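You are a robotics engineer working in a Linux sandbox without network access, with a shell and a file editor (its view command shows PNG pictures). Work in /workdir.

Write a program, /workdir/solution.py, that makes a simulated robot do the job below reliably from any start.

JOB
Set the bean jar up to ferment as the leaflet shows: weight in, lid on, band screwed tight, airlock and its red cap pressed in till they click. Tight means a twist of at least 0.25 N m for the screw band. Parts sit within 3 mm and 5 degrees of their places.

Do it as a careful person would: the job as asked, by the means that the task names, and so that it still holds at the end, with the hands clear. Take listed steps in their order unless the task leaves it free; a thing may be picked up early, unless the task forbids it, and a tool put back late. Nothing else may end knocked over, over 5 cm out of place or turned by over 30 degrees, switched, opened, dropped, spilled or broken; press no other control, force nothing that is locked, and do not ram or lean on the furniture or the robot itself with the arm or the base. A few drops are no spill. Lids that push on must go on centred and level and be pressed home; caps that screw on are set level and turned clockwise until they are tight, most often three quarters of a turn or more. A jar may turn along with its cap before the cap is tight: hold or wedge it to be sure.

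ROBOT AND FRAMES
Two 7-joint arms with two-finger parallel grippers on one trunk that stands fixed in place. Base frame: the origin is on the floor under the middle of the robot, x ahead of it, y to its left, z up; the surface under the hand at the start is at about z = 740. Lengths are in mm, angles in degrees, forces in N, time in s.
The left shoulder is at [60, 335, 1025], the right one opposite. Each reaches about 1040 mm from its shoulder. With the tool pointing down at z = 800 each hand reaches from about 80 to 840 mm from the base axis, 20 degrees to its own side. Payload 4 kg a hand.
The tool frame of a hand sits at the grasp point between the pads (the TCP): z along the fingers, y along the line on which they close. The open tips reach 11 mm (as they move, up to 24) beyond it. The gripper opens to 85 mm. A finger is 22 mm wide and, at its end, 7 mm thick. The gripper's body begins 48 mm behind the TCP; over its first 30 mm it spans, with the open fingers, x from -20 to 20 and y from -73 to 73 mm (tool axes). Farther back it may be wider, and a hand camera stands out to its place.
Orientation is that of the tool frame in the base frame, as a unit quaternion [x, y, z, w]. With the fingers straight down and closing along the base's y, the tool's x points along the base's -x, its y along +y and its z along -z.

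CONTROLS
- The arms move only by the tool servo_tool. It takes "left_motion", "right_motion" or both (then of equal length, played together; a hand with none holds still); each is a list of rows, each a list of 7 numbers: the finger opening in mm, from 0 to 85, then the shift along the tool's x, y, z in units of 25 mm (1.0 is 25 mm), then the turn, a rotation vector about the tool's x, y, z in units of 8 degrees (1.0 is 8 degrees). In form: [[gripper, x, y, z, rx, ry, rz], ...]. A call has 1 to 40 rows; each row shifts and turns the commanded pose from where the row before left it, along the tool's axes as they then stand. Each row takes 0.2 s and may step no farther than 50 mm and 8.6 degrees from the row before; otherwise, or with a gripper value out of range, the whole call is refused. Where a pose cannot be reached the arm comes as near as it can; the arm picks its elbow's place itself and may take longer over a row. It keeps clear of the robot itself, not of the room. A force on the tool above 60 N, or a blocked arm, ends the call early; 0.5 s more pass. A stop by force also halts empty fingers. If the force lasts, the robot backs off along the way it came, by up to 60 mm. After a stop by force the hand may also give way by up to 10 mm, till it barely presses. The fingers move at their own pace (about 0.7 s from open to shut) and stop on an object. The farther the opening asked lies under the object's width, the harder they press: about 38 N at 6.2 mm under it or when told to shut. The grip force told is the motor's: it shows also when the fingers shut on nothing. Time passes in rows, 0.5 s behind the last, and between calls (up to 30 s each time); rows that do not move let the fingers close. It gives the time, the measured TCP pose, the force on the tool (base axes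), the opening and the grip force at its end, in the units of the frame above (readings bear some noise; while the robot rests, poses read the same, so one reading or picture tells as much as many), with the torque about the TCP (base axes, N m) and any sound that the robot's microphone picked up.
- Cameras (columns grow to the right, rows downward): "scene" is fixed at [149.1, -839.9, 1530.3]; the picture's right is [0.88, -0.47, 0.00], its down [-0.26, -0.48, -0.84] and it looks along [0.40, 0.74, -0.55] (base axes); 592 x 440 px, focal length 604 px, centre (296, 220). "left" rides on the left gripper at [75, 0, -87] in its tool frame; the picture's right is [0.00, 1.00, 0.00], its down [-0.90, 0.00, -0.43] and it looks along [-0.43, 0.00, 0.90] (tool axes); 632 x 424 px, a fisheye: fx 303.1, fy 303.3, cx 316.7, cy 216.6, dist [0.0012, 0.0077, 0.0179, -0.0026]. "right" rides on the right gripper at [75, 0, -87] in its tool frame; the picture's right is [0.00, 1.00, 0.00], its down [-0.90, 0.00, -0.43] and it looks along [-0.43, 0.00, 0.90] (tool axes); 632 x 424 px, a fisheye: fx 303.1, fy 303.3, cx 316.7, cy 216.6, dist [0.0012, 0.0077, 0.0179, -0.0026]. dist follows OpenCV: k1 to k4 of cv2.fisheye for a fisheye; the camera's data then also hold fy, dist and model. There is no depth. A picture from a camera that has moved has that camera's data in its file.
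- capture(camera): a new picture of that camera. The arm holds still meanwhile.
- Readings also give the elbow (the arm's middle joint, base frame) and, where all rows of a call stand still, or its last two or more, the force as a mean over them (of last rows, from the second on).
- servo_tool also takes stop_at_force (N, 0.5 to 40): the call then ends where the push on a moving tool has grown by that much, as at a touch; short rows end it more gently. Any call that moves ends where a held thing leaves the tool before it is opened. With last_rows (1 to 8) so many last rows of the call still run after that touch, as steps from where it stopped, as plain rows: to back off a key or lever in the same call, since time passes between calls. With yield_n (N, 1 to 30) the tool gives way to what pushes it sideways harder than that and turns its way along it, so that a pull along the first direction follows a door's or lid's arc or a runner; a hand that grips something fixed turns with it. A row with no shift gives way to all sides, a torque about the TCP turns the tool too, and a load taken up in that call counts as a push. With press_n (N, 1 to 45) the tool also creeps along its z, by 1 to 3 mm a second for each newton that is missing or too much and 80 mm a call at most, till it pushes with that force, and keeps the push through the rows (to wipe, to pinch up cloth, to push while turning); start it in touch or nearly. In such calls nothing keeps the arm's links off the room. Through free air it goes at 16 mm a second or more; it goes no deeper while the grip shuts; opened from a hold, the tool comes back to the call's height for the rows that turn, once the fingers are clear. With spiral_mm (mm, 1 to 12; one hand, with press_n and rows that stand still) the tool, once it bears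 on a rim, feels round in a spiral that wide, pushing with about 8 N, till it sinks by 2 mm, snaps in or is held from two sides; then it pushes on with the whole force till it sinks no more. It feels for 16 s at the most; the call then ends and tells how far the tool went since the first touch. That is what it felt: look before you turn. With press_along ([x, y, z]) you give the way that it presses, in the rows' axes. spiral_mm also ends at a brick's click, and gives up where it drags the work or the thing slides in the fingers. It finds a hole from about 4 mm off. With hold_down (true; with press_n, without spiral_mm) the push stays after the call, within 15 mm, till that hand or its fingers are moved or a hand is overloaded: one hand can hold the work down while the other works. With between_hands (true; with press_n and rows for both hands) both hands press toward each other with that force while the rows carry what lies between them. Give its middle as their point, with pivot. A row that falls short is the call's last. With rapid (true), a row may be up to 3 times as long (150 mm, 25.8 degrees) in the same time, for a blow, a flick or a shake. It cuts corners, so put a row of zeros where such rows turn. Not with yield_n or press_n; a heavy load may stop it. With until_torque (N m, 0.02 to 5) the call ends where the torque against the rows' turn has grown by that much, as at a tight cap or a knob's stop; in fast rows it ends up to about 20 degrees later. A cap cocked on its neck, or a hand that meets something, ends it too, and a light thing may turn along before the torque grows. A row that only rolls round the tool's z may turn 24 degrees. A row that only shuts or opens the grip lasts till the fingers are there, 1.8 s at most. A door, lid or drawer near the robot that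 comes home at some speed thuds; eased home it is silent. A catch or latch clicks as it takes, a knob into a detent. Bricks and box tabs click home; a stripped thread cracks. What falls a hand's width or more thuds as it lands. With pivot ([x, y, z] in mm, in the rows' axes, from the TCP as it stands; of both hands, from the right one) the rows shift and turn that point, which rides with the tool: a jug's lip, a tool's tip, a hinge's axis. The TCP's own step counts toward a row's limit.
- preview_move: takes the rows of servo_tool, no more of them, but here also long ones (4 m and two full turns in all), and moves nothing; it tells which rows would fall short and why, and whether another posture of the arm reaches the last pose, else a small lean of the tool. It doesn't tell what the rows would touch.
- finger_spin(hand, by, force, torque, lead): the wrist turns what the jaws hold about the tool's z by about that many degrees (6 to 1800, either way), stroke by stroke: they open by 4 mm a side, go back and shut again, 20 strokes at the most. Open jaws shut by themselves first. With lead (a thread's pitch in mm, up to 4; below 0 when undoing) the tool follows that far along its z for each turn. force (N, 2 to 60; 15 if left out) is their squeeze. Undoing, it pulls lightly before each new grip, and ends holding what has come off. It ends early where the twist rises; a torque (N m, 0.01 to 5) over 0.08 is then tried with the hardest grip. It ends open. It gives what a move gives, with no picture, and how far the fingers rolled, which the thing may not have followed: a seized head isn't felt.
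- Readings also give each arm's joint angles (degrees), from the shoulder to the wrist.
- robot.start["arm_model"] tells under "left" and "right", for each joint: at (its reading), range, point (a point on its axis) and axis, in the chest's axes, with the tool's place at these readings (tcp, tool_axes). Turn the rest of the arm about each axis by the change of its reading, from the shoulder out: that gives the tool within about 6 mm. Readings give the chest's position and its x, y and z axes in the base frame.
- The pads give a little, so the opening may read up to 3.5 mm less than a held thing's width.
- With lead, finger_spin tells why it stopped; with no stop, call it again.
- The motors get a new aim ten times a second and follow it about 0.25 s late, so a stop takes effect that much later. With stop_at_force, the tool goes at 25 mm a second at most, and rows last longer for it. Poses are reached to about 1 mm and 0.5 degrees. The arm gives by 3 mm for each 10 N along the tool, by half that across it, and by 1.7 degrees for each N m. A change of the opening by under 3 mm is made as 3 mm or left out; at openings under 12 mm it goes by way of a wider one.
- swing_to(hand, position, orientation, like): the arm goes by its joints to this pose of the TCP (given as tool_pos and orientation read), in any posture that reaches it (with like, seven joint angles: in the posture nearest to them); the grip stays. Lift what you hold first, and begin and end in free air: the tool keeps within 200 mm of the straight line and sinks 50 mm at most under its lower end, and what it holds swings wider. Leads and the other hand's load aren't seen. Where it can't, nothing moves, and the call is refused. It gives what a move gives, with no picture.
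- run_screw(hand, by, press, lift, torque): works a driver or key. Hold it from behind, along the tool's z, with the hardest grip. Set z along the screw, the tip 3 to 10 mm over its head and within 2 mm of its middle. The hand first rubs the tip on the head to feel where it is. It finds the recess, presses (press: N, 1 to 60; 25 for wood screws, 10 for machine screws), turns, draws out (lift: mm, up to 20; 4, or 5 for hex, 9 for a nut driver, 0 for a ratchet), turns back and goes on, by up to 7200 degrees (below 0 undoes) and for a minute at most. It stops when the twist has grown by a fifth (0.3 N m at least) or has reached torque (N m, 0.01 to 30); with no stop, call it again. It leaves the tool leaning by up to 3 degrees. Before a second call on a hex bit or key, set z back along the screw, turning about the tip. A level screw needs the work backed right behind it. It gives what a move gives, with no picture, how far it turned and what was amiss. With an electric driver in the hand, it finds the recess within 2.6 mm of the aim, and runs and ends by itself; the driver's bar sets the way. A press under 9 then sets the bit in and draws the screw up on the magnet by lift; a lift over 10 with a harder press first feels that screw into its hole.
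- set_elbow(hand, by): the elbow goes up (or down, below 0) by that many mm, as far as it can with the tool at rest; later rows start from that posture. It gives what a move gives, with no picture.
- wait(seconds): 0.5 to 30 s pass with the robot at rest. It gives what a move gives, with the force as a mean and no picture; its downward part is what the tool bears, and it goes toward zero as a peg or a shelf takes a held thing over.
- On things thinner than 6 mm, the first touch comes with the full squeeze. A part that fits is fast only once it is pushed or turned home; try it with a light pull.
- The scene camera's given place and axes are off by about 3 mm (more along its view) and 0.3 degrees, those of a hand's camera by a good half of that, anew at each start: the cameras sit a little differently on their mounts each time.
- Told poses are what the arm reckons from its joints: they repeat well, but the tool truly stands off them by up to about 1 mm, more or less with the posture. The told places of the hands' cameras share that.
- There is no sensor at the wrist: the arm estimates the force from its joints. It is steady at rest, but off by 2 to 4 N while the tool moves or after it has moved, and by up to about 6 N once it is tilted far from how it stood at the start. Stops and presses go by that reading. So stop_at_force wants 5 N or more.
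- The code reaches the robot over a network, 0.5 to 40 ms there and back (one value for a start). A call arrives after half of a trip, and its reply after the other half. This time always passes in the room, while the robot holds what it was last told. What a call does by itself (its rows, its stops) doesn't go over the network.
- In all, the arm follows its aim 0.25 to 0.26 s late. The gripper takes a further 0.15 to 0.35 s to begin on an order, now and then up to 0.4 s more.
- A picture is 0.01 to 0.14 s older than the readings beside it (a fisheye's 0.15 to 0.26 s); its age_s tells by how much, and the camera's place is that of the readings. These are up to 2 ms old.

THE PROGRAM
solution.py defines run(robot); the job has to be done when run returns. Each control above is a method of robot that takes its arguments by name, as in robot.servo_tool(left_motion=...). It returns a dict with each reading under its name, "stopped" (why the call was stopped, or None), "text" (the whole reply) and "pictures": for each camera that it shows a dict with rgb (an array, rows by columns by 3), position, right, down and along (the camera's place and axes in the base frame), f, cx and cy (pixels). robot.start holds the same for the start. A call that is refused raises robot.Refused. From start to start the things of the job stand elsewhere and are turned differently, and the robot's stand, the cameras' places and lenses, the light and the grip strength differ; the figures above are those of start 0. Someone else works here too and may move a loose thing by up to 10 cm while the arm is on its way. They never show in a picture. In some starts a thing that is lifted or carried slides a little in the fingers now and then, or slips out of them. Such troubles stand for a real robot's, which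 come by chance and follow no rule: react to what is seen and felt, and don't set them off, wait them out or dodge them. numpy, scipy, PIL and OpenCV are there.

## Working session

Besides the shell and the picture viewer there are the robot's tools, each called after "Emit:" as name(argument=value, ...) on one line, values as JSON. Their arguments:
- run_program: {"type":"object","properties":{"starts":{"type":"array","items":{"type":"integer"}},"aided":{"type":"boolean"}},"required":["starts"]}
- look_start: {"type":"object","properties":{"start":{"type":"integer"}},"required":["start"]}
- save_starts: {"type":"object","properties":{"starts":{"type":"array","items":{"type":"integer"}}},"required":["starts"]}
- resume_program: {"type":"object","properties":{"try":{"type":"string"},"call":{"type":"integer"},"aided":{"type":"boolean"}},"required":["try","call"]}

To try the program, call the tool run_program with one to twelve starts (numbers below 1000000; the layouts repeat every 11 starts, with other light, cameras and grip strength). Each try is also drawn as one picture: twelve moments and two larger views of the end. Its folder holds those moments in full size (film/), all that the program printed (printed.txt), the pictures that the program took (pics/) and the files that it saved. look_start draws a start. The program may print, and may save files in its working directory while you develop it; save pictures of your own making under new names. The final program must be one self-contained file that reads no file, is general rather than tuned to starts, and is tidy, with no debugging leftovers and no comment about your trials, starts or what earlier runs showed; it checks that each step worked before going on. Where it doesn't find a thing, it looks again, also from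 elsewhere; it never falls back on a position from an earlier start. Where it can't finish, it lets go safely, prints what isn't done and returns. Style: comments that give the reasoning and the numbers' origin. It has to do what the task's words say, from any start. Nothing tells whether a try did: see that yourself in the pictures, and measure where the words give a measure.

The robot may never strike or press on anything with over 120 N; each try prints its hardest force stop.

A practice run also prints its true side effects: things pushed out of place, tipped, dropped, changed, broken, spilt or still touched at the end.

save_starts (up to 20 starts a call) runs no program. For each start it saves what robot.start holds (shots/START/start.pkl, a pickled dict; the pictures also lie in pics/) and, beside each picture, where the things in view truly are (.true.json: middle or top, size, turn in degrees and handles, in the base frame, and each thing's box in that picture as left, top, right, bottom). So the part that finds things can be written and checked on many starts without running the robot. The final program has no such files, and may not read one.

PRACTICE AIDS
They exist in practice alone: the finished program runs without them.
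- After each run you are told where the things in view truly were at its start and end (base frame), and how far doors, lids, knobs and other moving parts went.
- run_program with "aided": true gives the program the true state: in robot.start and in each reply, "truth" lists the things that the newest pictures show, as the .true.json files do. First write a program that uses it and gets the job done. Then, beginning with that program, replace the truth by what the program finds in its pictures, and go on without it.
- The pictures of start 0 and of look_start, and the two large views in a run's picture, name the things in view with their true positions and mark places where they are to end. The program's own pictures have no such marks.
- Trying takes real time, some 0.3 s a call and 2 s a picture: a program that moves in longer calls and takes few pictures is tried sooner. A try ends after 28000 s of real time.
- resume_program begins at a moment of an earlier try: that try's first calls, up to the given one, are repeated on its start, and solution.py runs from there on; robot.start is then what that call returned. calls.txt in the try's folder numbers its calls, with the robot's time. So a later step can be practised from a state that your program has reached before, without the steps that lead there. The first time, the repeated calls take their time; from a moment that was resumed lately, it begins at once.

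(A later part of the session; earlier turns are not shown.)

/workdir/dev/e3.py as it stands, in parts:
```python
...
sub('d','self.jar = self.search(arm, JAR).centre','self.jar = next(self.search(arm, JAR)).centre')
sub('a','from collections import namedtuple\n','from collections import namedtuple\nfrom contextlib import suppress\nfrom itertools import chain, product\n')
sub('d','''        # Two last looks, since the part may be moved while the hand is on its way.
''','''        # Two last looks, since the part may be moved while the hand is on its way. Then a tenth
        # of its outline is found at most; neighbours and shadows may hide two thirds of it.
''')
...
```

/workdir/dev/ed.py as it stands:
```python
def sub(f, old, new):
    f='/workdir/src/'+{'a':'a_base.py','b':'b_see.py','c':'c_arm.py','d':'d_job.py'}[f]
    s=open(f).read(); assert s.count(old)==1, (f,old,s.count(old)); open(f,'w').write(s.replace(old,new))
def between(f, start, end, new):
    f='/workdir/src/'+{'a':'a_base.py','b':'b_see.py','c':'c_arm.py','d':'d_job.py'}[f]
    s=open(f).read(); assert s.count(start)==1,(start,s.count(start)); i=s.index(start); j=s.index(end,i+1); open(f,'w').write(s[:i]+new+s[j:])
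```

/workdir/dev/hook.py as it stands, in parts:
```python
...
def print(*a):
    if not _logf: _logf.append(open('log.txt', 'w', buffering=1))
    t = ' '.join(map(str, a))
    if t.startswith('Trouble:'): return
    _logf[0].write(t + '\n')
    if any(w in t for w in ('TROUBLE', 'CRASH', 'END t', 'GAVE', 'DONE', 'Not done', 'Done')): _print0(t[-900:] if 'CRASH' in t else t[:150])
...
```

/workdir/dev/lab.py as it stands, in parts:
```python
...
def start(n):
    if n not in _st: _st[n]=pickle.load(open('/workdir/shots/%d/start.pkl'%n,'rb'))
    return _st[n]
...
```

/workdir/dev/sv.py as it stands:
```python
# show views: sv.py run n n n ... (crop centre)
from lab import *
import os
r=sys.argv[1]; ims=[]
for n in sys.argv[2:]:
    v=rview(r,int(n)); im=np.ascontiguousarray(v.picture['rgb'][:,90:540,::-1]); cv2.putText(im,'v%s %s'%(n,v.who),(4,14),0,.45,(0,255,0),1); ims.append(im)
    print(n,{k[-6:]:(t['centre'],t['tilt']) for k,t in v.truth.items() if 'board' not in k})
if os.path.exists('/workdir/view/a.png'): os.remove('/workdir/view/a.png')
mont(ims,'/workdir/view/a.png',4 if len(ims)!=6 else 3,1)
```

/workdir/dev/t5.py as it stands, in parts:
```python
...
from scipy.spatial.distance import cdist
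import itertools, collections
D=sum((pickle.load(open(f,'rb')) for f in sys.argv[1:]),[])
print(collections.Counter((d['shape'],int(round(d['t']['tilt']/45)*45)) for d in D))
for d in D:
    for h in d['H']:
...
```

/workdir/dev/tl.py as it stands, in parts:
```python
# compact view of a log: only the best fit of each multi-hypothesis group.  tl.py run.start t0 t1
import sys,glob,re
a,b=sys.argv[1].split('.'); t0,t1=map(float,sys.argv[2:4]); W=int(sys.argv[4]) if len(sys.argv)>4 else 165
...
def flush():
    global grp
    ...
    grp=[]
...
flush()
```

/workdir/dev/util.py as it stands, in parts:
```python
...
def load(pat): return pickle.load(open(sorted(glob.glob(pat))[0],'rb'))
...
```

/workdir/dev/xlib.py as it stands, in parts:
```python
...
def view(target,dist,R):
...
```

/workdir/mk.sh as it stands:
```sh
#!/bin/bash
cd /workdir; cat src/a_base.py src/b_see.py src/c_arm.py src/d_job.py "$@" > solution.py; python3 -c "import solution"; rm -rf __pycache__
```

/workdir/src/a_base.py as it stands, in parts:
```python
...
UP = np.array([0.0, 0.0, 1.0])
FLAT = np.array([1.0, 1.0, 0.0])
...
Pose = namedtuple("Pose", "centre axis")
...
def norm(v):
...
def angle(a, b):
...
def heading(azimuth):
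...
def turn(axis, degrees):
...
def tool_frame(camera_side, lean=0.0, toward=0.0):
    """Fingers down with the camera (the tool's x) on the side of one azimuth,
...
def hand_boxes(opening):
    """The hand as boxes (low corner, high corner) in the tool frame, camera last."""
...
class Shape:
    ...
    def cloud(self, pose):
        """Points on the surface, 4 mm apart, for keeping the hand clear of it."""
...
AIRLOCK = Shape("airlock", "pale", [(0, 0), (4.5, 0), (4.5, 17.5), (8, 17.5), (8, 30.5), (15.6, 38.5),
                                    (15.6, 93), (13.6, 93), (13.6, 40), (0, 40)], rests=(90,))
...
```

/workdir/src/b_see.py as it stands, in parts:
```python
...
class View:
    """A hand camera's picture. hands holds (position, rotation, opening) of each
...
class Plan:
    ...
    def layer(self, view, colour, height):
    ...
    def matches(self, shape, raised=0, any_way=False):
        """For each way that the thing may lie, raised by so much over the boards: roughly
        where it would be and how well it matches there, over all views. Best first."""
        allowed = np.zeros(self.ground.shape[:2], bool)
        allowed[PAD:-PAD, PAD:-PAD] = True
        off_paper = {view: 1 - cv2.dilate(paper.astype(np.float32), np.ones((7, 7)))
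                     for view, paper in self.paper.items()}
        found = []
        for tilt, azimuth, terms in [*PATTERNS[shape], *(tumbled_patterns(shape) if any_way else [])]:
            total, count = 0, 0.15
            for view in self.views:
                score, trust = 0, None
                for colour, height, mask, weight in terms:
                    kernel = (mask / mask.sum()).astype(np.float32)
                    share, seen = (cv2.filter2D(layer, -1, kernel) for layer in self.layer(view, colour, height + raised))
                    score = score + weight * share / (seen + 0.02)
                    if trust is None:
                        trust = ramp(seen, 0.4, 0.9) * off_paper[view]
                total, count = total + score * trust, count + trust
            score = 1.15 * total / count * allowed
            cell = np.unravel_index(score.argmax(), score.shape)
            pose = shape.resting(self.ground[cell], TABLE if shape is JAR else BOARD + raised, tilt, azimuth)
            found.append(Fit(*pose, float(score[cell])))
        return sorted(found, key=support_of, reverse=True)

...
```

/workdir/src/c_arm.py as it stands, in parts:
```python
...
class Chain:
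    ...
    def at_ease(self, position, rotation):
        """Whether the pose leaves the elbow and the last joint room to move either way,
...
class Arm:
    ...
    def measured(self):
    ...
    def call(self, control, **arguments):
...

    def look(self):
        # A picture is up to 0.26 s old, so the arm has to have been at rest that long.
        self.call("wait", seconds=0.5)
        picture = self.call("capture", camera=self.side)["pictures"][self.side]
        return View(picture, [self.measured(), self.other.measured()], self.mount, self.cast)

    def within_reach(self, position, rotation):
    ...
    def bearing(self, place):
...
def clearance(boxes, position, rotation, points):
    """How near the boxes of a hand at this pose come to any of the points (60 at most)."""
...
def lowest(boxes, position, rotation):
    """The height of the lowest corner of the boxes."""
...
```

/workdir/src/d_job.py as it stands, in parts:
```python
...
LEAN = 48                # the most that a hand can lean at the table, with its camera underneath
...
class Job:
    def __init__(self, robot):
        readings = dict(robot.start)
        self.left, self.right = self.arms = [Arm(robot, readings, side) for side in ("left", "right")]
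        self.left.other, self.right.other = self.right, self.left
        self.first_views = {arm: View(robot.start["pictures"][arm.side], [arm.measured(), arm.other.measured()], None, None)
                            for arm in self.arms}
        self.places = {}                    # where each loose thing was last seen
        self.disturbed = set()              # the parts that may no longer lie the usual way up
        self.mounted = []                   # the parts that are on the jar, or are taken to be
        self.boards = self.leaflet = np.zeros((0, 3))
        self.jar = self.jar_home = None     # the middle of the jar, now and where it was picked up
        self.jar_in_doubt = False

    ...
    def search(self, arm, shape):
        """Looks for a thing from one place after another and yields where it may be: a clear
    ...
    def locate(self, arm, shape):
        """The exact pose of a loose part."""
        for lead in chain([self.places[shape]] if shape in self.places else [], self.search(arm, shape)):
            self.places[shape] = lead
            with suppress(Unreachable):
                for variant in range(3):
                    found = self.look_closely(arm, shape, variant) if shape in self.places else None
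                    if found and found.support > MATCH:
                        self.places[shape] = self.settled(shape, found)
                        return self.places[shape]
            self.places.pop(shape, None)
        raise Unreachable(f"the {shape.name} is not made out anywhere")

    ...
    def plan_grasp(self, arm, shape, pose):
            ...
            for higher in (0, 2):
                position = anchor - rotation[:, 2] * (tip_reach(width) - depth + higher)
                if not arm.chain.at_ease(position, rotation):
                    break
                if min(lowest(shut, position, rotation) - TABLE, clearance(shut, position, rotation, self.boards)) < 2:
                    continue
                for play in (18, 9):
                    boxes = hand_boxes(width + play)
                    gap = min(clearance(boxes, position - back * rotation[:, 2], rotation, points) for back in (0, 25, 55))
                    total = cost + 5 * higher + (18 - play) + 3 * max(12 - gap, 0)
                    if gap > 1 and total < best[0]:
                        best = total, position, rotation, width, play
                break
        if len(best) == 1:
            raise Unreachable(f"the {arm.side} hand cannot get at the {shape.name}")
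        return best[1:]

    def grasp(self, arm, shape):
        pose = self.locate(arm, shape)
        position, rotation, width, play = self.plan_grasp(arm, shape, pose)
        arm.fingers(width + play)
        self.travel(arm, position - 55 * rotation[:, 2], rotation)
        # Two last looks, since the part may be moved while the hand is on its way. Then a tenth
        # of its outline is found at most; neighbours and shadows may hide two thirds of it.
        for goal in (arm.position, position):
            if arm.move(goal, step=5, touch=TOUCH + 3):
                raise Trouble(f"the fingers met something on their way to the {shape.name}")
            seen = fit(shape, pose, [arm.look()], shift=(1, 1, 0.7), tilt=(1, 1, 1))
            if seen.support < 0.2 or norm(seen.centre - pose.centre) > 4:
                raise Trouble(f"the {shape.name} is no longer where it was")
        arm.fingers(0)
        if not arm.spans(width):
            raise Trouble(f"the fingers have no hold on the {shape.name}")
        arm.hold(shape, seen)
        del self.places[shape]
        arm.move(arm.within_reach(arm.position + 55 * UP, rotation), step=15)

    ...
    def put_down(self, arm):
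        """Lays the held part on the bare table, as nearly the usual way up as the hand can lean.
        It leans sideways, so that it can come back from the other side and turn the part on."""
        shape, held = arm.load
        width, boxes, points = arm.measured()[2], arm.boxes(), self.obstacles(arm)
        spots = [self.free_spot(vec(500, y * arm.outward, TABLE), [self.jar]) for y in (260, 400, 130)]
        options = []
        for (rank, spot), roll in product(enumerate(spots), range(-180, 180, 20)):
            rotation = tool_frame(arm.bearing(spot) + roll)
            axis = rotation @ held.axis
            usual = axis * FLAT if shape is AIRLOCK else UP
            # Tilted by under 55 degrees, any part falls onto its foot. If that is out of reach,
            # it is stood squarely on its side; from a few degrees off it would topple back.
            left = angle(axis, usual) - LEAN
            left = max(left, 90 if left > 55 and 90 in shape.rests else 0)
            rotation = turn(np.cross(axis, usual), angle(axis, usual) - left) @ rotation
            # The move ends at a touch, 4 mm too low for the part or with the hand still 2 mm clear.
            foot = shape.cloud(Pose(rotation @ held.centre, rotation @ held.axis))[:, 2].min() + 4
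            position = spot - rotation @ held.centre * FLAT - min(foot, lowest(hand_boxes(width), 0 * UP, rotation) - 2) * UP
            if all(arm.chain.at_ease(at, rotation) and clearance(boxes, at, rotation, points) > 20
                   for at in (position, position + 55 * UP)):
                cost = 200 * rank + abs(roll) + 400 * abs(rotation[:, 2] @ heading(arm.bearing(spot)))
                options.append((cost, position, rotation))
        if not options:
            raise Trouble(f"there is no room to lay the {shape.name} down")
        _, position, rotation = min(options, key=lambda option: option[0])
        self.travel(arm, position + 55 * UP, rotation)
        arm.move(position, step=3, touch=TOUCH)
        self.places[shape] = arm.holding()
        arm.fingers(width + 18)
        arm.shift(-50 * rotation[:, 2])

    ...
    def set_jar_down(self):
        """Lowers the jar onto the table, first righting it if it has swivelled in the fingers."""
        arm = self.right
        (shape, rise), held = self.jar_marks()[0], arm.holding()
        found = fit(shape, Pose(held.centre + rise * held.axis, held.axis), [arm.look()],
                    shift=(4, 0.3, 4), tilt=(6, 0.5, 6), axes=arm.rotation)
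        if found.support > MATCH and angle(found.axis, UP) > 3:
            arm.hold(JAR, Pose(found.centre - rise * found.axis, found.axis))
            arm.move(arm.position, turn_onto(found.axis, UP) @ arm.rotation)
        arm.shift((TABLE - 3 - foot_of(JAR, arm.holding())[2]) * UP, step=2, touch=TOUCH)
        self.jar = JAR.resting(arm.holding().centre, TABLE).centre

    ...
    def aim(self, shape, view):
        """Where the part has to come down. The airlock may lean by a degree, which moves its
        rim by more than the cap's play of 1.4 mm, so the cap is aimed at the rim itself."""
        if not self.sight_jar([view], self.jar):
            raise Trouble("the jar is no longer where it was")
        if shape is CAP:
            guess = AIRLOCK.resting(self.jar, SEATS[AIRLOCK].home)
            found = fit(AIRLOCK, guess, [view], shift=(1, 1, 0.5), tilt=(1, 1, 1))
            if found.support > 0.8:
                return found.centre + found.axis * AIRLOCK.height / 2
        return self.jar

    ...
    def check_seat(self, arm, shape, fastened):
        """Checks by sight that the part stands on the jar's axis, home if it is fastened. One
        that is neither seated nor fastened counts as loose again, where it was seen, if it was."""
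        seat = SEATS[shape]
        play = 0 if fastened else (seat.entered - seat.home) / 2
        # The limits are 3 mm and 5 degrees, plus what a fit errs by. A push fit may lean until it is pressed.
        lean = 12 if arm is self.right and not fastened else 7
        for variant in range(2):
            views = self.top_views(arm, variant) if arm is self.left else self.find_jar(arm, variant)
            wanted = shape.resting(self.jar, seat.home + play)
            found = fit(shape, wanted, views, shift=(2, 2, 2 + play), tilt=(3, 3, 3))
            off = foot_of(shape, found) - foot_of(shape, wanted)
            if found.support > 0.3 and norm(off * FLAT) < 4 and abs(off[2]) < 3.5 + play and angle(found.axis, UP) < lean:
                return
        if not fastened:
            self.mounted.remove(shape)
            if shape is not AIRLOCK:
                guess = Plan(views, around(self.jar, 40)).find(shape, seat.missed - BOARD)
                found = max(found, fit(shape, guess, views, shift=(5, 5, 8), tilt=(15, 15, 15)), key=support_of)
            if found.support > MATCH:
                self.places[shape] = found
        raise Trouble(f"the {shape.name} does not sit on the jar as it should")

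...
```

```bash
cd /workdir && cat dev/ed.py; cat dev/st.py; ls shots | wc -l; python3 - <<'E'
import json,glob,collections
z=collections.defaultdict(list)
for f in sorted(glob.glob('shots/*/pics/*scene*.true.json')):
    d=json.load(open(f)); d=d.get('things',d) if isinstance(d,dict) else d
    for t in d:
        if 'centre' in t: z[t['name']].append(t['centre'])
import numpy as np
for k,v in z.items():
    v=np.array(v); print(k,len(v),v.min(0),v.max(0))
E
awk 'length>120 {print FILENAME": "FNR": "length}' src/*.py; python3 -m pyflakes --version; python3 -m pylint --version; python3 -m flake8 --version
```

```text
def sub(f, old, new):
    f='/workdir/src/'+{'a':'a_base.py','b':'b_see.py','c':'c_arm.py','d':'d_job.py'}[f]
    s=open(f).read(); assert s.count(old)==1, (f,old,s.count(old)); open(f,'w').write(s.replace(old,new))
def between(f, start, end, new):
    f='/workdir/src/'+{'a':'a_base.py','b':'b_see.py','c':'c_arm.py','d':'d_job.py'}[f]
    s=open(f).read(); assert s.count(start)==1,(start,s.count(start)); i=s.index(start); j=s.index(end,i+1); open(f,'w').write(s[:i]+new+s[j:])
import sys,glob,re,collections,numpy as np
np.set_printoptions(precision=1,suppress=True,linewidth=200)
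logs=[f for r in sys.argv[1:] for f in sorted(glob.glob('/workdir/runs/%03d_*/log.txt'%int(r)))]
sup=collections.defaultdict(list); err=collections.defaultdict(list); des=collections.defaultdict(list); ds=collections.defaultdict(list); tl=collections.defaultdict(list)
for f in logs:
    cnt=collections.Counter()
    for l in open(f):
        m=re.search(r'fit\d+ (.{7}) (\S+) v\[.*?\] s (\S+) c \[.*?\] d \[(.*?)\] tilt (\S+) ?(?:err \[(.*?)\])?',l)
        if m:
            k=(m[1].strip(),m[2]); s=float(m[3]); sup[k].append(s)
            if s>.3:
                ds[k].append([float(x) for x in m[4].split()]); tl[k].append(float(m[5]))
                if m[6]: err[k].append([float(x) for x in m[6].split()])
        m=re.search(r'DESCENT (.*?) foot',l)
        if m: cnt[m[1]]+=1
    for k,v in cnt.items(): des[k].append(v)
for k in sorted(sup):
    s=np.sort(sup[k]); e=np.array(err[k]).reshape(-1,3)
    print('%-8s %-22s n%3d s low %s med %.2f'%(*k,len(s),' '.join('%.2f'%x for x in s[:3]),np.median(s)),'err',e.mean(0) if len(e) else '','sd',e.std(0) if len(e) else '', ('|d|max %s tilt %.1f'%(np.abs(ds[k]).max(0),max(tl[k]))) if 'check' in k[1] else '')
for k,v in des.items(): print(k,v)
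40
bean jar 40 [ 657. -169.  807.] [729.  39. 807.]
pickle weight 40 [616.  28. 758.] [864. 251. 761.]
vented lid 40 [582.  19. 756.] [785. 282. 759.]
screw band 40 [577. -12. 755.] [765. 188. 757.]
airlock 40 [ 575. -376.  764.] [ 743. -143.  764.]
airlock cap 40 [ 600. -350.  752.] [ 794. -138.  755.]
pale green peg board 27 [ 647. -339.  754.] [ 743. -196.  754.]
pale green board 20 [664.  58. 744.] [746. 203. 744.]
src/b_see.py: 366: 122
src/d_job.py: 44: 124
src/d_job.py: 278: 123
src/d_job.py: 352: 125
src/d_job.py: 569: 122
python3.13: No module named pyflakes
python3.13: No module named pylint
python3.13: No module named flake8
```

```bash
cd /workdir && rm -rf src_v3 && cp -r src src_v3 && cd dev && python3 - <<'E'
from ed import *
sub('a','from collections import namedtuple\nfrom contextlib import suppress\nfrom itertools import chain, product\n','import itertools\nfrom collections import namedtuple\nfrom contextlib import suppress\n')
sub('d','''        for lead in chain([self.places[shape]] if shape in self.places else [], self.search(arm, shape)):
''','''        known = [self.places[shape]] if shape in self.places else []
        for lead in itertools.chain(known, self.search(arm, shape)):
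''')
between('d','        for (rank, spot), roll in product(','        if not options:','''        for (rank, spot), roll in itertools.product(enumerate(spots), range(-180, 180, 20)):
            rotation = tool_frame(arm.bearing(spot) + roll)
            axis = rotation @ held.axis
            usual = axis * FLAT if shape is AIRLOCK else UP
            # Tilted by under 55 degrees, any part falls onto its foot. If that is out of reach,
            # it is laid at the next tilt at which it rests, so that it does not topple and roll.
            tilt = max(angle(axis, usual) - LEAN, 0)
            if tilt > 55:
                tilt = max(tilt, min(rest for rest in shape.rests if rest > tilt - 20))
            rotation = turn(np.cross(axis, usual), angle(axis, usual) - tilt) @ rotation
            # The move ends at a touch, 4 mm too low for the part or with the hand still 2 mm clear.
            part = shape.cloud(Pose(rotation @ held.centre, rotation @ held.axis))[:, 2].min()
            hand = lowest(hand_boxes(width), np.zeros(3), rotation)
            position = spot - rotation @ held.centre * FLAT - min(part + 4, hand - 2) * UP
            if all(arm.chain.at_ease(at, rotation) and clearance(boxes, at, rotation, points) > 20
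                   for at in (position, position + 55 * UP)):
                cost = 200 * rank + abs(roll) + 400 * abs((axis - usual) @ heading(arm.bearing(spot)))
                options.append((cost, position, rotation))
''')
sub('d','shift=(4, 0.3, 4), tilt=(6, 0.5, 6)','shift=(8, 0.3, 4), tilt=(6, 0.5, 6)')
sub('d',"the cap's play of 1.4 mm","the cap's play of 0.6 mm")
sub('d','''        self.first_views = {arm: View(robot.start["pictures"][arm.side], [arm.measured(), arm.other.measured()], None, None)
                            for arm in self.arms}
''','''        self.first_views = {arm: arm.view(robot.start) for arm in self.arms}
''')
sub('c','''    def look(self):
        # A picture is up to 0.26 s old, so the arm has to have been at rest that long.
        self.call("wait", seconds=0.5)
        picture = self.call("capture", camera=self.side)["pictures"][self.side]
        return View(picture, [self.measured(), self.other.measured()], self.mount, self.cast)
''','''    def view(self, reply):
        return View(reply["pictures"][self.side], [self.measured(), self.other.measured()], self.mount, self.cast)

    def look(self):
        # A picture is up to 0.26 s old, so the arm has to have been at rest that long.
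        self.call("wait", seconds=0.5)
        return self.view(self.call("capture", camera=self.side))
''')
sub('d','''                    gap = min(clearance(boxes, position - back * rotation[:, 2], rotation, points) for back in (0, 25, 55))
''','''                    gap = min(clearance(boxes, position - back * rotation[:, 2], rotation, points)
                              for back in (0, 25, 55))
''')
sub('d','''            if found.support > 0.3 and norm(off * FLAT) < 4 and abs(off[2]) < 3.5 + play and angle(found.axis, UP) < lean:
''','''            in_place = norm(off * FLAT) < 4 and abs(off[2]) < 3.5 + play and angle(found.axis, UP) < lean
            if found.support > 0.3 and in_place:
''')
sub('b','''                    share, seen = (cv2.filter2D(layer, -1, kernel) for layer in self.layer(view, colour, height + raised))
''','''                    layers = self.layer(view, colour, height + raised)
                    share, seen = (cv2.filter2D(layer, -1, kernel) for layer in layers)
''')
sub('d','''        # Two last looks, since the part may be moved while the hand is on its way. Then a tenth
        # of its outline is found at most; neighbours and shadows may hide two thirds of it.
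''','''        # Two last looks, since the part may be moved while the hand is on its way. Stray edges
        # make up a tenth of an outline at most; neighbours and shadows may hide two thirds of one.
''')
E
cd ..; awk 'length>120 {print FILENAME": "FNR": "length}' src/*.py; ./mk.sh dev/hook.py; cat lg.sh
```

```text
#!/bin/bash
# lg.sh run[.start] pattern before after width
r=${1%%.*}; s='*'; [[ $1 == *.* ]] && s=start${1##*.}
grep -h -E -B${3:-0} -A${4:-0} "$2" /workdir/runs/$(printf %03d $r)_$s/log.txt | cut -c1-${5:-175}
```

Emit:
run_program(starts=[40,41,42,43,44,45,46,47,48,49,50], aided=true)

```text
start 40: the program ran to its end; ended at 549 s after 373 calls; force stops 0; side effects: none; picture: runs/033_start40/film.png
truly, at the start (base frame, mm): bean jar middle [711.0, 39.0, 807.0], turned -110.0 degrees; pickle weight middle [845.0, 106.0, 758.0], turned -99.0 degrees; vented lid middle [707.0, 261.0, 759.0], turned 72.0 degrees; screw band middle [655.0, 170.0, 757.0], turned -171.0 degrees; airlock middle [706.0, -254.0, 764.0], turned 56.0 degrees; airlock cap middle [625.0, -151.0, 753.0], turned -80.0 degrees; pale green board middle [727.0, 203.0, 744.0], turned -86.0 degrees
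truly, at the end (base frame, mm): bean jar middle [710.0, 41.0, 807.0], turned -110.0 degrees; pickle weight middle [710.0, 41.0, 855.0], turned -39.0 degrees; vented lid middle [710.0, 42.0, 880.0], turned 64.0 degrees; screw band middle [710.0, 41.0, 871.0], turned 4.0 degrees; airlock middle [710.0, 42.0, 920.0], turned -109.0 degrees; airlock cap middle [710.0, 42.0, 964.0], turned -79.0 degrees; pale green board middle [727.0, 203.0, 744.0], turned -86.0 degrees; pale green peg board middle [746.0, -190.0, 754.0], turned -90.0 degrees
Done: the jar is set up to ferment.
END t 548 calls 373 pics 76

start 41: the program ran to its end; ended at 505 s after 353 calls; force stops 0; side effects: none; picture: runs/033_start41/film.png
truly, at the start (base frame, mm): bean jar middle [677.0, -79.0, 807.0], turned -83.0 degrees; pickle weight middle [707.0, 84.0, 761.0], turned 102.0 degrees; vented lid middle [784.0, 209.0, 759.0], turned 65.0 degrees; screw band middle [583.0, 75.0, 755.0], turned -46.0 degrees; airlock middle [651.0, -363.0, 764.0], turned -16.0 degrees; airlock cap middle [713.0, -303.0, 755.0], turned -138.0 degrees; pale green peg board middle [689.0, -265.0, 754.0], turned -96.0 degrees; pale green board middle [698.0, 146.0, 744.0], turned -91.0 degrees
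truly, at the end (base frame, mm): bean jar middle [680.0, -80.0, 807.0], turned -83.0 degrees; pickle weight middle [680.0, -80.0, 855.0], turned 110.0 degrees; vented lid middle [680.0, -80.0, 880.0], turned 55.0 degrees; screw band middle [680.0, -80.0, 871.0], turned 113.0 degrees; airlock middle [680.0, -80.0, 920.0], turned -99.0 degrees; airlock cap middle [680.0, -80.0, 964.0], turned -145.0 degrees; pale green peg board middle [689.0, -265.0, 754.0], turned -96.0 degrees; pale green board middle [698.0, 146.0, 744.0], turned -91.0 degrees
Done: the jar is set up to ferment.
END t 505 calls 353 pics 70

start 42: the program ran to its end; ended at 498 s after 344 calls; force stops 0; side effects: none; picture: runs/033_start42/film.png
truly, at the start (base frame, mm): bean jar middle [690.0, -15.0, 807.0], turned -83.0 degrees; pickle weight middle [704.0, 149.0, 761.0], turned -20.0 degrees; vented lid middle [732.0, 269.0, 759.0], turned 105.0 degrees; screw band middle [604.0, 129.0, 757.0], turned -35.0 degrees; airlock middle [575.0, -249.0, 764.0], turned 36.0 degrees; airlock cap middle [662.0, -168.0, 755.0], turned -97.0 degrees; pale green board middle [664.0, 195.0, 744.0], turned -78.0 degrees; pale green peg board middle [681.0, -252.0, 754.0], turned -97.0 degrees
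truly, at the end (base frame, mm): bean jar middle [690.0, -16.0, 807.0], turned -82.0 degrees; pickle weight middle [691.0, -16.0, 855.0], turned -21.0 degrees; vented lid middle [690.0, -16.0, 880.0], turned 79.0 degrees; screw band middle [690.0, -16.0, 871.0], turned 142.0 degrees; airlock middle [690.0, -16.0, 920.0], turned -112.0 degrees; airlock cap middle [690.0, -16.0, 964.0], turned -116.0 degrees; pale green board middle [664.0, 195.0, 744.0], turned -78.0 degrees; pale green peg board middle [681.0, -252.0, 754.0], turned -97.0 degrees
 137.3 #100 TROUBLE grasp<pick_up: the lid is no longer where it was
Done: the jar is set up to ferment.
END t 498 calls 344 pics 72

start 43: the program ran to its end; ended at 483 s after 326 calls; force stops 1, the hardest at 60 N; side effects: none; picture: runs/033_start43/film.png
truly, at the start (base frame, mm): bean jar middle [723.0, -169.0, 807.0], turned -66.0 degrees; pickle weight middle [623.0, 40.0, 758.0], turned 5.0 degrees; vented lid middle [740.0, 145.0, 759.0], turned -100.0 degrees; screw band middle [765.0, -12.0, 757.0], turned -171.0 degrees; airlock middle [716.0, -359.0, 764.0], turned 43.0 degrees; airlock cap middle [695.0, -267.0, 755.0], turned -155.0 degrees; pale green peg board middle [743.0, -339.0, 754.0], turned -89.0 degrees
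truly, at the end (base frame, mm): bean jar middle [723.0, -169.0, 807.0], turned -66.0 degrees; pickle weight middle [723.0, -169.0, 855.0], turned -26.0 degrees; vented lid middle [723.0, -168.0, 880.0], turned -108.0 degrees; screw band middle [723.0, -169.0, 871.0], turned 16.0 degrees; airlock middle [723.0, -168.0, 921.0], turned -110.0 degrees; airlock cap middle [723.0, -168.0, 964.0], turned -166.0 degrees; pale green peg board middle [743.0, -339.0, 754.0], turned -89.0 degrees
 367.1 #236 TROUBLE press<click_in: the right arm was stopped: stopped in row 1 (right hand): the force on the tool passed its limit at 60 N (the read
Done: the jar is set up to ferment.
END t 483 calls 326 pics 66

start 44: the program ran to its end; ended at 507 s after 358 calls; force stops 0; side effects: none; picture: runs/033_start44/film.png
truly, at the start (base frame, mm): bean jar middle [660.0, -24.0, 807.0], turned -70.0 degrees; pickle weight middle [619.0, 216.0, 761.0], turned -174.0 degrees; vented lid middle [674.0, 282.0, 759.0], turned 83.0 degrees; screw band middle [584.0, 119.0, 755.0], turned -170.0 degrees; airlock middle [653.0, -143.0, 764.0], turned -107.0 degrees; airlock cap middle [732.0, -229.0, 755.0], turned -171.0 degrees; pale green board middle [698.0, 182.0, 744.0], turned -99.0 degrees
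truly, at the end (base frame, mm): bean jar middle [662.0, -23.0, 807.0], turned -66.0 degrees; pickle weight middle [663.0, -24.0, 855.0], turned 175.0 degrees; vented lid middle [662.0, -23.0, 880.0], turned 60.0 degrees; screw band middle [662.0, -23.0, 871.0], turned -36.0 degrees; airlock middle [662.0, -23.0, 920.0], turned -144.0 degrees; airlock cap middle [662.0, -22.0, 964.0], turned 147.0 degrees; pale green peg board middle [685.0, -196.0, 754.0], turned -95.0 degrees; pale green board middle [698.0, 182.0, 744.0], turned -99.0 degrees
 370.9 #246 TROUBLE press<click_in: the right arm was stopped: stopped in row 6 (right hand): the held thing left the tool; the commanded pose is now 
Done: the jar is set up to ferment.
END t 507 calls 358 pics 70

start 45: the program ran to its end; ended at 832 s after 679 calls; force stops 0; side effects: none; picture: runs/033_start45/film.png
truly, at the start (base frame, mm): bean jar middle [657.0, -65.0, 807.0], turned -110.0 degrees; pickle weight middle [725.0, 83.0, 761.0], turned -40.0 degrees; vented lid middle [785.0, 192.0, 759.0], turned 16.0 degrees; screw band middle [577.0, 122.0, 757.0], turned 121.0 degrees; airlock middle [648.0, -342.0, 764.0], turned 165.0 degrees; airlock cap middle [740.0, -255.0, 755.0], turned 86.0 degrees; pale green board middle [689.0, 114.0, 744.0], turned -93.0 degrees; pale green peg board middle [655.0, -258.0, 754.0], turned -102.0 degrees
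truly, at the end (base frame, mm): bean jar middle [479.0, 59.0, 771.0], turned -177.0 degrees; pickle weight middle [477.0, 113.0, 766.0], turned 16.0 degrees; vented lid middle [475.0, 132.0, 770.0], turned 3.0 degrees; screw band middle [476.0, 123.0, 771.0], turned 3.0 degrees; airlock middle [477.0, -261.0, 756.0], turned -80.0 degrees; airlock cap middle [740.0, -255.0, 755.0], turned 86.0 degrees; pale green peg board middle [655.0, -258.0, 754.0], turned -102.0 degrees; pale green board middle [689.0, 114.0, 744.0], turned -93.0 degrees
  93.7 #68 TROUBLE grasp<pick_up: the weight slipped out of the fingers
 353.1 #220 TROUBLE put_on<stack: the airlock has shifted in the fingers
 396.3 #252 TROUBLE aim<put_on: the jar is no longer where it was
 445.3 #288 TROUBLE find_jar<recover: the jar is not made out
 476.2 #318 TROUBLE find_jar<recover: the jar is not made out
 502.5 #348 TROUBLE find_jar<recover: the jar is not made out
 531.5 #378 TROUBLE find_jar<recover: the jar is not made out
 558.3 #408 TROUBLE find_jar<recover: the jar is not made out
 586.3 #438 TROUBLE find_jar<recover: the jar is not made out
 615.5 #468 TROUBLE find_jar<recover: the jar is not made out
 646.0 #498 TROUBLE find_jar<recover: the jar is not made out
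 676.5 #528 TROUBLE find_jar<recover: the jar is not made out
 707.3 #558 TROUBLE find_jar<recover: the jar is not made out
 740.4 #587 TROUBLE find_jar<return_jar: the jar is not made out
 768.4 #617 TROUBLE find_jar<recover: the jar is not made out
 798.0 #647 TROUBLE find_jar<recover: the jar is not made out
 828.5 #677 TROUBLE find_jar<recover: the jar is not made out
Not done: press the airlock in, press the red cap on, get the hands clear, put the jar back.
END t 832 calls 679 pics 183

start 46: the program ran to its end; ended at 86 s after 75 calls; force stops 0; side effects: none; picture: runs/033_start46/film.png
truly, at the start (base frame, mm): bean jar middle [729.0, -91.0, 807.0], turned -74.0 degrees; pickle weight middle [770.0, 90.0, 761.0], turned -16.0 degrees; vented lid middle [627.0, 19.0, 756.0], turned -161.0 degrees; screw band middle [669.0, 142.0, 757.0], turned 18.0 degrees; airlock middle [743.0, -195.0, 764.0], turned -109.0 degrees; airlock cap middle [708.0, -350.0, 755.0], turned 172.0 degrees; pale green peg board middle [730.0, -272.0, 754.0], turned -94.0 degrees
truly, at the end (base frame, mm): bean jar middle [729.0, -91.0, 807.0], turned -74.0 degrees; pickle weight middle [770.0, 90.0, 761.0], turned -16.0 degrees; vented lid middle [627.0, 19.0, 756.0], turned -161.0 degrees; screw band middle [669.0, 142.0, 757.0], turned 18.0 degrees; airlock middle [743.0, -195.0, 764.0], turned -109.0 degrees; airlock cap middle [708.0, -350.0, 755.0], turned 172.0 degrees; pale green peg board middle [730.0, -272.0, 754.0], turned -94.0 degrees; pale green board middle [746.0, 110.0, 744.0], turned -90.0 degrees
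  24.7 #12 TROUBLE travel<close_views: the right arm did not get where it was sent
  32.4 #20 TROUBLE travel<close_views: the right arm did not get where it was sent
  40.0 #28 TROUBLE travel<close_views: the right arm did not get where it was sent
  47.4 #36 TROUBLE travel<close_views: the right arm did not get where it was sent
  55.0 #44 TROUBLE travel<close_views: the right arm did not get where it was sent
  62.6 #52 TROUBLE travel<close_views: the right arm did not get where it was sent
  70.4 #60 TROUBLE travel<close_views: the right arm did not get where it was sent
  78.0 #68 TROUBLE travel<close_views: the right arm did not get where it was sent
Not done: take hold of the jar, put the weight in, put the lid on, set the band on, screw the band tight, let go of the jar, press the airlock in, pre
END t 86 calls 75 pics 10

start 47: the program ran to its end; ended at 483 s after 330 calls; force stops 0; side effects: none; picture: runs/033_start47/film.png
truly, at the start (base frame, mm): bean jar middle [675.0, -85.0, 807.0], turned -100.0 degrees; pickle weight middle [702.0, 56.0, 761.0], turned -118.0 degrees; vented lid middle [761.0, 174.0, 759.0], turned -16.0 degrees; screw band middle [581.0, 15.0, 755.0], turned -164.0 degrees; airlock middle [677.0, -331.0, 764.0], turned 150.0 degrees; airlock cap middle [600.0, -197.0, 755.0], turned 26.0 degrees; pale green peg board middle [647.0, -282.0, 754.0], turned -97.0 degrees; pale green board middle [697.0, 91.0, 744.0], turned -92.0 degrees
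truly, at the end (base frame, mm): bean jar middle [676.0, -83.0, 807.0], turned -102.0 degrees; pickle weight middle [676.0, -83.0, 855.0], turned -124.0 degrees; vented lid middle [676.0, -83.0, 880.0], turned -30.0 degrees; screw band middle [676.0, -83.0, 871.0], turned -32.0 degrees; airlock middle [676.0, -83.0, 920.0], turned -117.0 degrees; airlock cap middle [676.0, -83.0, 964.0], turned 12.0 degrees; pale green peg board middle [647.0, -282.0, 754.0], turned -97.0 degrees; pale green board middle [697.0, 91.0, 744.0], turned -92.0 degrees
Done: the jar is set up to ferment.
END t 483 calls 330 pics 67

start 48: the program ran to its end; ended at 512 s after 360 calls; force stops 0; side effects: none; picture: runs/033_start48/film.png
truly, at the start (base frame, mm): bean jar middle [661.0, -13.0, 807.0], turned -105.0 degrees; pickle weight middle [766.0, 251.0, 761.0], turned 171.0 degrees; vented lid middle [582.0, 176.0, 759.0], turned 99.0 degrees; screw band middle [727.0, 125.0, 757.0], turned 172.0 degrees; airlock middle [710.0, -279.0, 764.0], turned 137.0 degrees; airlock cap middle [793.0, -138.0, 752.0], turned -126.0 degrees; pale green peg board middle [676.0, -231.0, 754.0], turned -96.0 degrees; pale green board middle [680.0, 164.0, 744.0], turned -79.0 degrees
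truly, at the end (base frame, mm): bean jar middle [662.0, -12.0, 807.0], turned -105.0 degrees; pickle weight middle [662.0, -12.0, 855.0], turned 173.0 degrees; vented lid middle [661.0, -12.0, 880.0], turned 99.0 degrees; screw band middle [662.0, -12.0, 871.0], turned -16.0 degrees; airlock middle [661.0, -12.0, 920.0], turned -99.0 degrees; airlock cap middle [661.0, -12.0, 964.0], turned -49.0 degrees; pale green peg board middle [676.0, -231.0, 754.0], turned -96.0 degrees; pale green board middle [680.0, 164.0, 744.0], turned -79.0 degrees
Done: the jar is set up to ferment.
END t 512 calls 360 pics 72

start 49: the program ran to its end; ended at 551 s after 378 calls; force stops 0; side effects: none; picture: runs/033_start49/film.png
truly, at the start (base frame, mm): bean jar middle [710.0, -114.0, 807.0], turned -80.0 degrees; pickle weight middle [864.0, 28.0, 759.0], turned -165.0 degrees; vented lid middle [710.0, 179.0, 759.0], turned 178.0 degrees; screw band middle [682.0, 24.0, 757.0], turned -164.0 degrees; airlock middle [711.0, -376.0, 764.0], turned 42.0 degrees; airlock cap middle [781.0, -325.0, 755.0], turned 180.0 degrees; pale green board middle [746.0, 110.0, 744.0], turned -90.0 degrees
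truly, at the end (base frame, mm): bean jar middle [711.0, -113.0, 807.0], turned -83.0 degrees; pickle weight middle [711.0, -112.0, 855.0], turned 92.0 degrees; vented lid middle [711.0, -113.0, 880.0], turned 169.0 degrees; screw band middle [711.0, -113.0, 871.0], turned 6.0 degrees; airlock middle [711.0, -113.0, 920.0], turned -100.0 degrees; airlock cap middle [711.0, -113.0, 964.0], turned 167.0 degrees; pale green peg board middle [742.0, -282.0, 754.0], turned -89.0 degrees; pale green board middle [746.0, 110.0, 744.0], turned -90.0 degrees
 404.5 #262 TROUBLE press<click_in: the right arm was stopped: stopped in row 6 (right hand): the held thing left the tool; the commanded pose is now 
 433.9 #289 TROUBLE travel<put_on: the red cap slipped out of the fingers
Done: the jar is set up to ferment.
END t 551 calls 378 pics 77

start 50: the program ran to its end; ended at 499 s after 354 calls; force stops 0; side effects: none; picture: runs/033_start50/film.png
truly, at the start (base frame, mm): bean jar middle [660.0, -59.0, 807.0], turned -81.0 degrees; pickle weight middle [616.0, 89.0, 761.0], turned -116.0 degrees; vented lid middle [758.0, 255.0, 759.0], turned 121.0 degrees; screw band middle [604.0, 188.0, 757.0], turned -15.0 degrees; airlock middle [646.0, -342.0, 764.0], turned 5.0 degrees; airlock cap middle [607.0, -228.0, 755.0], turned 135.0 degrees; pale green peg board middle [696.0, -240.0, 754.0], turned -90.0 degrees
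truly, at the end (base frame, mm): bean jar middle [662.0, -58.0, 807.0], turned -82.0 degrees; pickle weight middle [663.0, -58.0, 855.0], turned -117.0 degrees; vented lid middle [662.0, -58.0, 880.0], turned 110.0 degrees; screw band middle [662.0, -58.0, 871.0], turned 159.0 degrees; airlock middle [662.0, -58.0, 920.0], turned -99.0 degrees; airlock cap middle [662.0, -58.0, 964.0], turned 155.0 degrees; pale green peg board middle [696.0, -240.0, 754.0], turned -90.0 degrees; pale green board middle [689.0, 171.0, 744.0], turned -93.0 degrees
Done: the jar is set up to ferment.
END t 499 calls 354 pics 69
```

```bash
cd /workdir && python3 dev/tl.py 33.45 300 420 200; echo; cut -c1-220 runs/033_start46/log.txt | head -30; sed -n 1,16p runs/033_start46/calls.txt | cut -c1-260
```

```text
 303.0   find airlock match<look_closely s 1.04 c [647.5 -345.0 763.6] err [-0.5 -3.0 -0.4] tt 91
 303.0   find red cap match<look_closely s 1.05 c [740.0 -257.5 755.5] err [0.0 -2.5 0.5]
 303.0   fit60 airlock look_closely<locate v[43, 44] s 0.69 m 51 c [648.0 -341.5 762.2] tilt 90.0 err [0.0 0.5 -1.8] tt 91 (of 1)
 303.0   grasp airlock pos [646.0 -347.7 777.0] cam az -108 lean 0 askew 0 width 32 (0.1 s)
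 312.1   fit61 airlock grasp<pick_up v[45] s 0.77 m 47 c [648.4 -341.9 763.4] tilt 89.8 err [0.4 0.1 -0.6] tt 91
 315.9   fit62 airlock grasp<pick_up v[46] s 0.87 m 85 c [648.3 -342.0 764.1] tilt 89.2 err [0.3 0.0 0.1] tt 91
 319.6   fit63 airlock lies_straight<pick_up v[47] s 0.96 m 79 c [648.0 -340.8 818.0] tilt 89.1 err [-0.0 0.2 -1.0]
 333.3 #211 r servo_tool travel<put_on pos [479.4 -53.2 968.8] F [-1.0 -2.0 -0.3] w 31.4 J [-26, 59, -32, 130, 74, -65, 11] |  | thud 
 334.3   fit64 airlock lies_straight<put_on v[48] s 0.13 m -75 c [484.3 -40.1 962.9] tilt 7.2 err [-6.7 -16.1 36.9] tt 21
 334.3   fit65 airlock lies_straight<put_on v[48] s 0.13 m -69 c [483.4 -42.4 966.0] tilt 7.5 err [-7.6 -18.4 40.0] tt 21
 353.1 #220 TROUBLE put_on<stack: the airlock has shifted in the fingers
 360.2   find airlock match<look_closely s 1.05 c [445.5 -265.8 763.6] err [2.5 1.2 7.6]
 367.5   find airlock match<look_closely s 1.07 c [445.5 -263.3 763.6] err [2.5 3.7 7.6]
 367.5   fit66 airlock look_closely<locate v[51, 52] s 0.72 m 108 c [442.1 -267.0 754.8] tilt 89.2 err [-0.9 -0.0 -1.2] (of 1)
 367.5   grasp airlock pos [448.5 -265.8 769.0] cam az 11 lean 0 askew 0 width 32 (0.1 s)
 374.6   fit67 airlock grasp<pick_up v[53] s 0.76 m 55 c [442.5 -266.9 755.3] tilt 89.2 err [-0.5 0.1 -0.7]
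 378.4   fit68 airlock grasp<pick_up v[54] s 0.80 m 81 c [442.6 -267.2 756.0] tilt 88.7 err [-0.4 -0.2 -0.0]
 382.1   fit69 airlock lies_straight<pick_up v[55] s 0.81 m 68 c [442.6 -267.0 810.4] tilt 88.3 err [0.6 -0.0 0.4]
 396.3   fit70 airlock lies_straight<put_on v[56] s 0.73 m 58 c [483.7 -39.5 959.0] tilt 0.6 err [-0.3 -0.5 1.0] tt 2
 396.3   fit71 grommet sight_jar<aim v[56] s 0.05 m -46 c [483.1 -36.2 885.0] tilt 0.0 err [8.1 -168.2 115.0]
 396.3   fit72 ew band sight_jar<aim v[56] s 0.05 m -91 c [485.0 -35.0 871.5] tilt 0.0 err [9.0 -158.0 100.5]
 396.3 #252 TROUBLE aim<put_on: the jar is no longer where it was

  12.5   find weight  survey<manage s 1.05 c [770.0 90.0 761.0] 
  12.5   find lid     survey<manage s 1.11 c [627.5 20.0 759.5] 
  12.5   find ew band survey<manage s 1.07 c [670.0 142.5 757.0] 
  12.5   find airlock survey<manage s 0.91 c [745.0 -195.0 763.6] 
  12.5   find red cap survey<manage s 1.04 c [707.5 -345.0 755.5] 
  12.5   find jar     match<survey s 1.03 c [730.0 -87.5 807.5] 
  22.0 #9 r set_elbow mind_elbow<travel pos [732.9 -144.5 953.1] F [1.3 0.9 -1.2] w 85.2 J [175, -58, 125, 49, 46, 78, -14] |  |  
  24.7 #12 TROUBLE travel<close_views: the right arm did not get where it was sent
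  29.6 #17 r set_elbow mind_elbow<travel pos [732.7 -144.6 953.0] F [3.2 1.7 -1.1] w 85.2 J [175, -58, 123, 49, 49, 78, -15] |  |  
  32.4 #20 TROUBLE travel<close_views: the right arm did not get where it was sent
  37.4 #25 r set_elbow mind_elbow<travel pos [733.2 -144.2 953.1] F [1.5 0.9 -1.1] w 85.2 J [175, -58, 124, 49, 47, 78, -14] |  |  
  40.0 #28 TROUBLE travel<close_views: the right arm did not get where it was sent
  44.8 #33 r set_elbow mind_elbow<travel pos [732.9 -144.9 953.0] F [1.5 0.8 -0.6] w 85.2 J [174, -58, 122, 49, 49, 78, -15] |  |  
  47.4 #36 TROUBLE travel<close_views: the right arm did not get where it was sent
  52.4 #41 r set_elbow mind_elbow<travel pos [732.8 -144.5 953.3] F [0.7 0.4 -0.2] w 85.2 J [175, -58, 123, 49, 48, 78, -14] |  |  
  55.0 #44 TROUBLE travel<close_views: the right arm did not get where it was sent
  59.9 #49 r set_elbow mind_elbow<travel pos [733.1 -144.7 953.3] F [0.2 0.5 -1.4] w 85.2 J [175, -58, 122, 49, 49, 79, -15] |  |  
  62.6 #52 TROUBLE travel<close_views: the right arm did not get where it was sent
  67.7 #57 r set_elbow mind_elbow<travel pos [733.4 -144.8 953.9] F [1.0 -0.3 1.2] w 85.2 J [175, -58, 124, 49, 48, 78, -14] |  |  
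  70.4 #60 TROUBLE travel<close_views: the right arm did not get where it was sent
  75.3 #65 r set_elbow mind_elbow<travel pos [733.2 -144.4 953.3] F [2.3 -0.6 -2.4] w 85.2 J [175, -58, 123, 49, 48, 78, -15] |  |  
  78.0 #68 TROUBLE travel<close_views: the right arm did not get where it was sent
  85.0 #73 r set_elbow mind_elbow<travel pos [440.4 -280.3 1020.5] F [0.6 1.2 0.2] w 85.2 J [140, -18, 122, 99, 16, 72, -22] |  |  
Not done: take hold of the jar, put the weight in, put the lid on, set the band on, screw the band tight, let go of the jar, press the airlock in, press the red cap on.
END t 86 calls 75 pics 10
1 5.2 s servo_tool
2 6.2 s wait
3 6.2 s capture
4 11.5 s servo_tool
5 12.5 s wait
6 12.5 s capture
7 20.0 s servo_tool
8 21.2 s servo_tool
9 22.0 s set_elbow
10 23.0 s wait
11 23.0 s capture
12 24.7 s servo_tool
13 25.4 s servo_tool
14 26.1 s servo_tool
15 26.8 s servo_tool
16 27.7 s servo_tool
```

View /workdir/runs/033_start45/film.png

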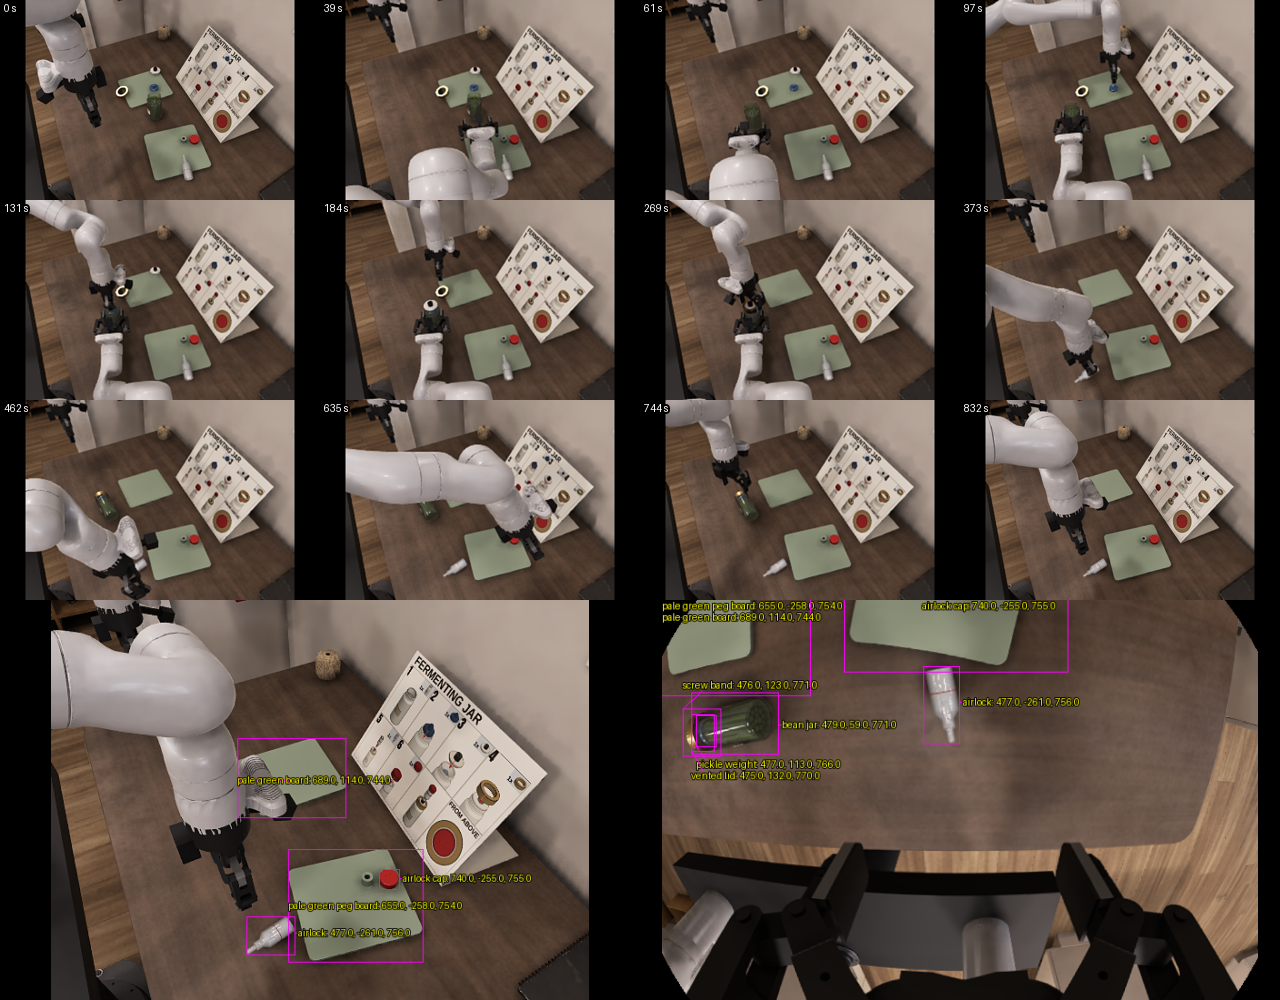

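```bash
cd /workdir/dev && python3 sv.py 33.45 47 48 && cd .. && python3 - <<'E'
import pickle,glob,numpy as np
np.set_printoptions(precision=2,suppress=True,linewidth=200)
J=[]
for f in sorted(glob.glob('shots/*/start.pkl')):
    s=pickle.load(open(f,'rb')); J.append(np.r_[s['left_joint angles'],s['right_joint angles'],s['chest position']])
J=np.array(J); print(J.min(0)); print(J.max(0))
m=s['arm_model']['right']
for k in m: print(k,np.array(m[k]).tolist())
E
head -c 1500 runs/033_start46/printed.txt; ls runs/033_start46 | head -30
```

```text
47 {'an jar': ([484.0, -37.0, 807.0], 0), 'weight': ([484.0, -36.0, 855.0], 0), 'ed lid': ([484.0, -37.0, 880.0], 0), 'w band': ([484.0, -37.0, 871.0], 0), 'irlock': ([648.0, -341.0, 819.0], 90), 'ck cap': ([740.0, -255.0, 755.0], 0), 'eaflet': ([940.0, -109.0, 873.0], 0), 'tebook': ([931.0, -600.0, 746.0], 0)}
48 {'an jar': ([479.0, 59.0, 771.0], 90), 'weight': ([477.0, 113.0, 766.0], 109), 'ed lid': ([475.0, 132.0, 770.0], 90), 'w band': ([476.0, 123.0, 771.0], 90), 'irlock': ([491.0, -24.0, 926.0], 21), 'ck cap': ([740.0, -255.0, 755.0], 0)}
[ -27.6    4.5  -64.4   68.9   -8.    76.4 -141.2  -51.3  -45.8  -92.1   73.5    9.3   79.5  127.9   -0.3   -0.3 1024.6]
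[  20.1   34.1   20.1   87.6   29.9   93.3  157.6  133.    38.3   82.7   93.6   45.1  100.4  154.6    0.1    0.2 1025. ]
at [-15.26, 29.96, -53.06, 77.1, 23.66, 84.34, 143.63]
range [[-175.0, 175.0], [-126.0, 126.0], [-175.0, 175.0], [2.0, 145.0], [-175.0, 175.0], [-117.0, 117.0], [-175.0, 175.0]]
point [[60.0, -330.0, -128.4], [58.6, -335.2, 0.0], [158.3, -369.0, 182.3], [256.4, -391.8, 367.1], [420.3, -264.2, 349.0], [505.2, -201.7, 338.5], [505.1, -201.7, 171.0]]
axis [[0.0, 0.0, 1.0], [0.2632, 0.9647, 0.0], [-0.4817, 0.1314, -0.8664], [-0.5098, 0.7621, 0.3991], [-0.8023, -0.5886, 0.0991], [-0.5916, 0.8062, -0.0003], [0.0002, 0.0006, 1.0]]
slides [False, False, False, False, False, False, False]
tcp [505.0, -201.8, 29.0]
tool_axes [[-1.0, 0.0017, 0.0002], [0.0017, 1.0, -0.0006], [-0.0002, -0.0006, -1.0]]
  24.7 #12 TROUBLE travel<close_views: the right arm did not get where it was sent
  32.4 #20 TROUBLE travel<close_views: the right arm did not get where it was sent
  40.0 #28 TROUBLE travel<close_views: the right arm did not get where it was sent
  47.4 #36 TROUBLE travel<close_views: the right arm did not get where it was sent
  55.0 #44 TROUBLE travel<close_views: the right arm did not get where it was sent
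  62.6 #52 TROUBLE travel<close_views: the right arm did not get where it was sent
  70.4 #60 TROUBLE travel<close_views: the right arm did not get where it was sent
  78.0 #68 TROUBLE travel<close_views: the right arm did not get where it was sent
Not done: take hold of the jar, put the weight in, put the lid on, set the band on, screw the band tight, let go of the jar, press the airlock in, pre
END t 86 calls 75 pics 10
calls.txt
film
film.png
fits.pkl
log.txt
pics
printed.txt
solution.py
v000.pkl
v001.pkl
v002.pkl
v003.pkl
v004.pkl
v005.pkl
v006.pkl
v007.pkl
v008.pkl
v009.pkl
```

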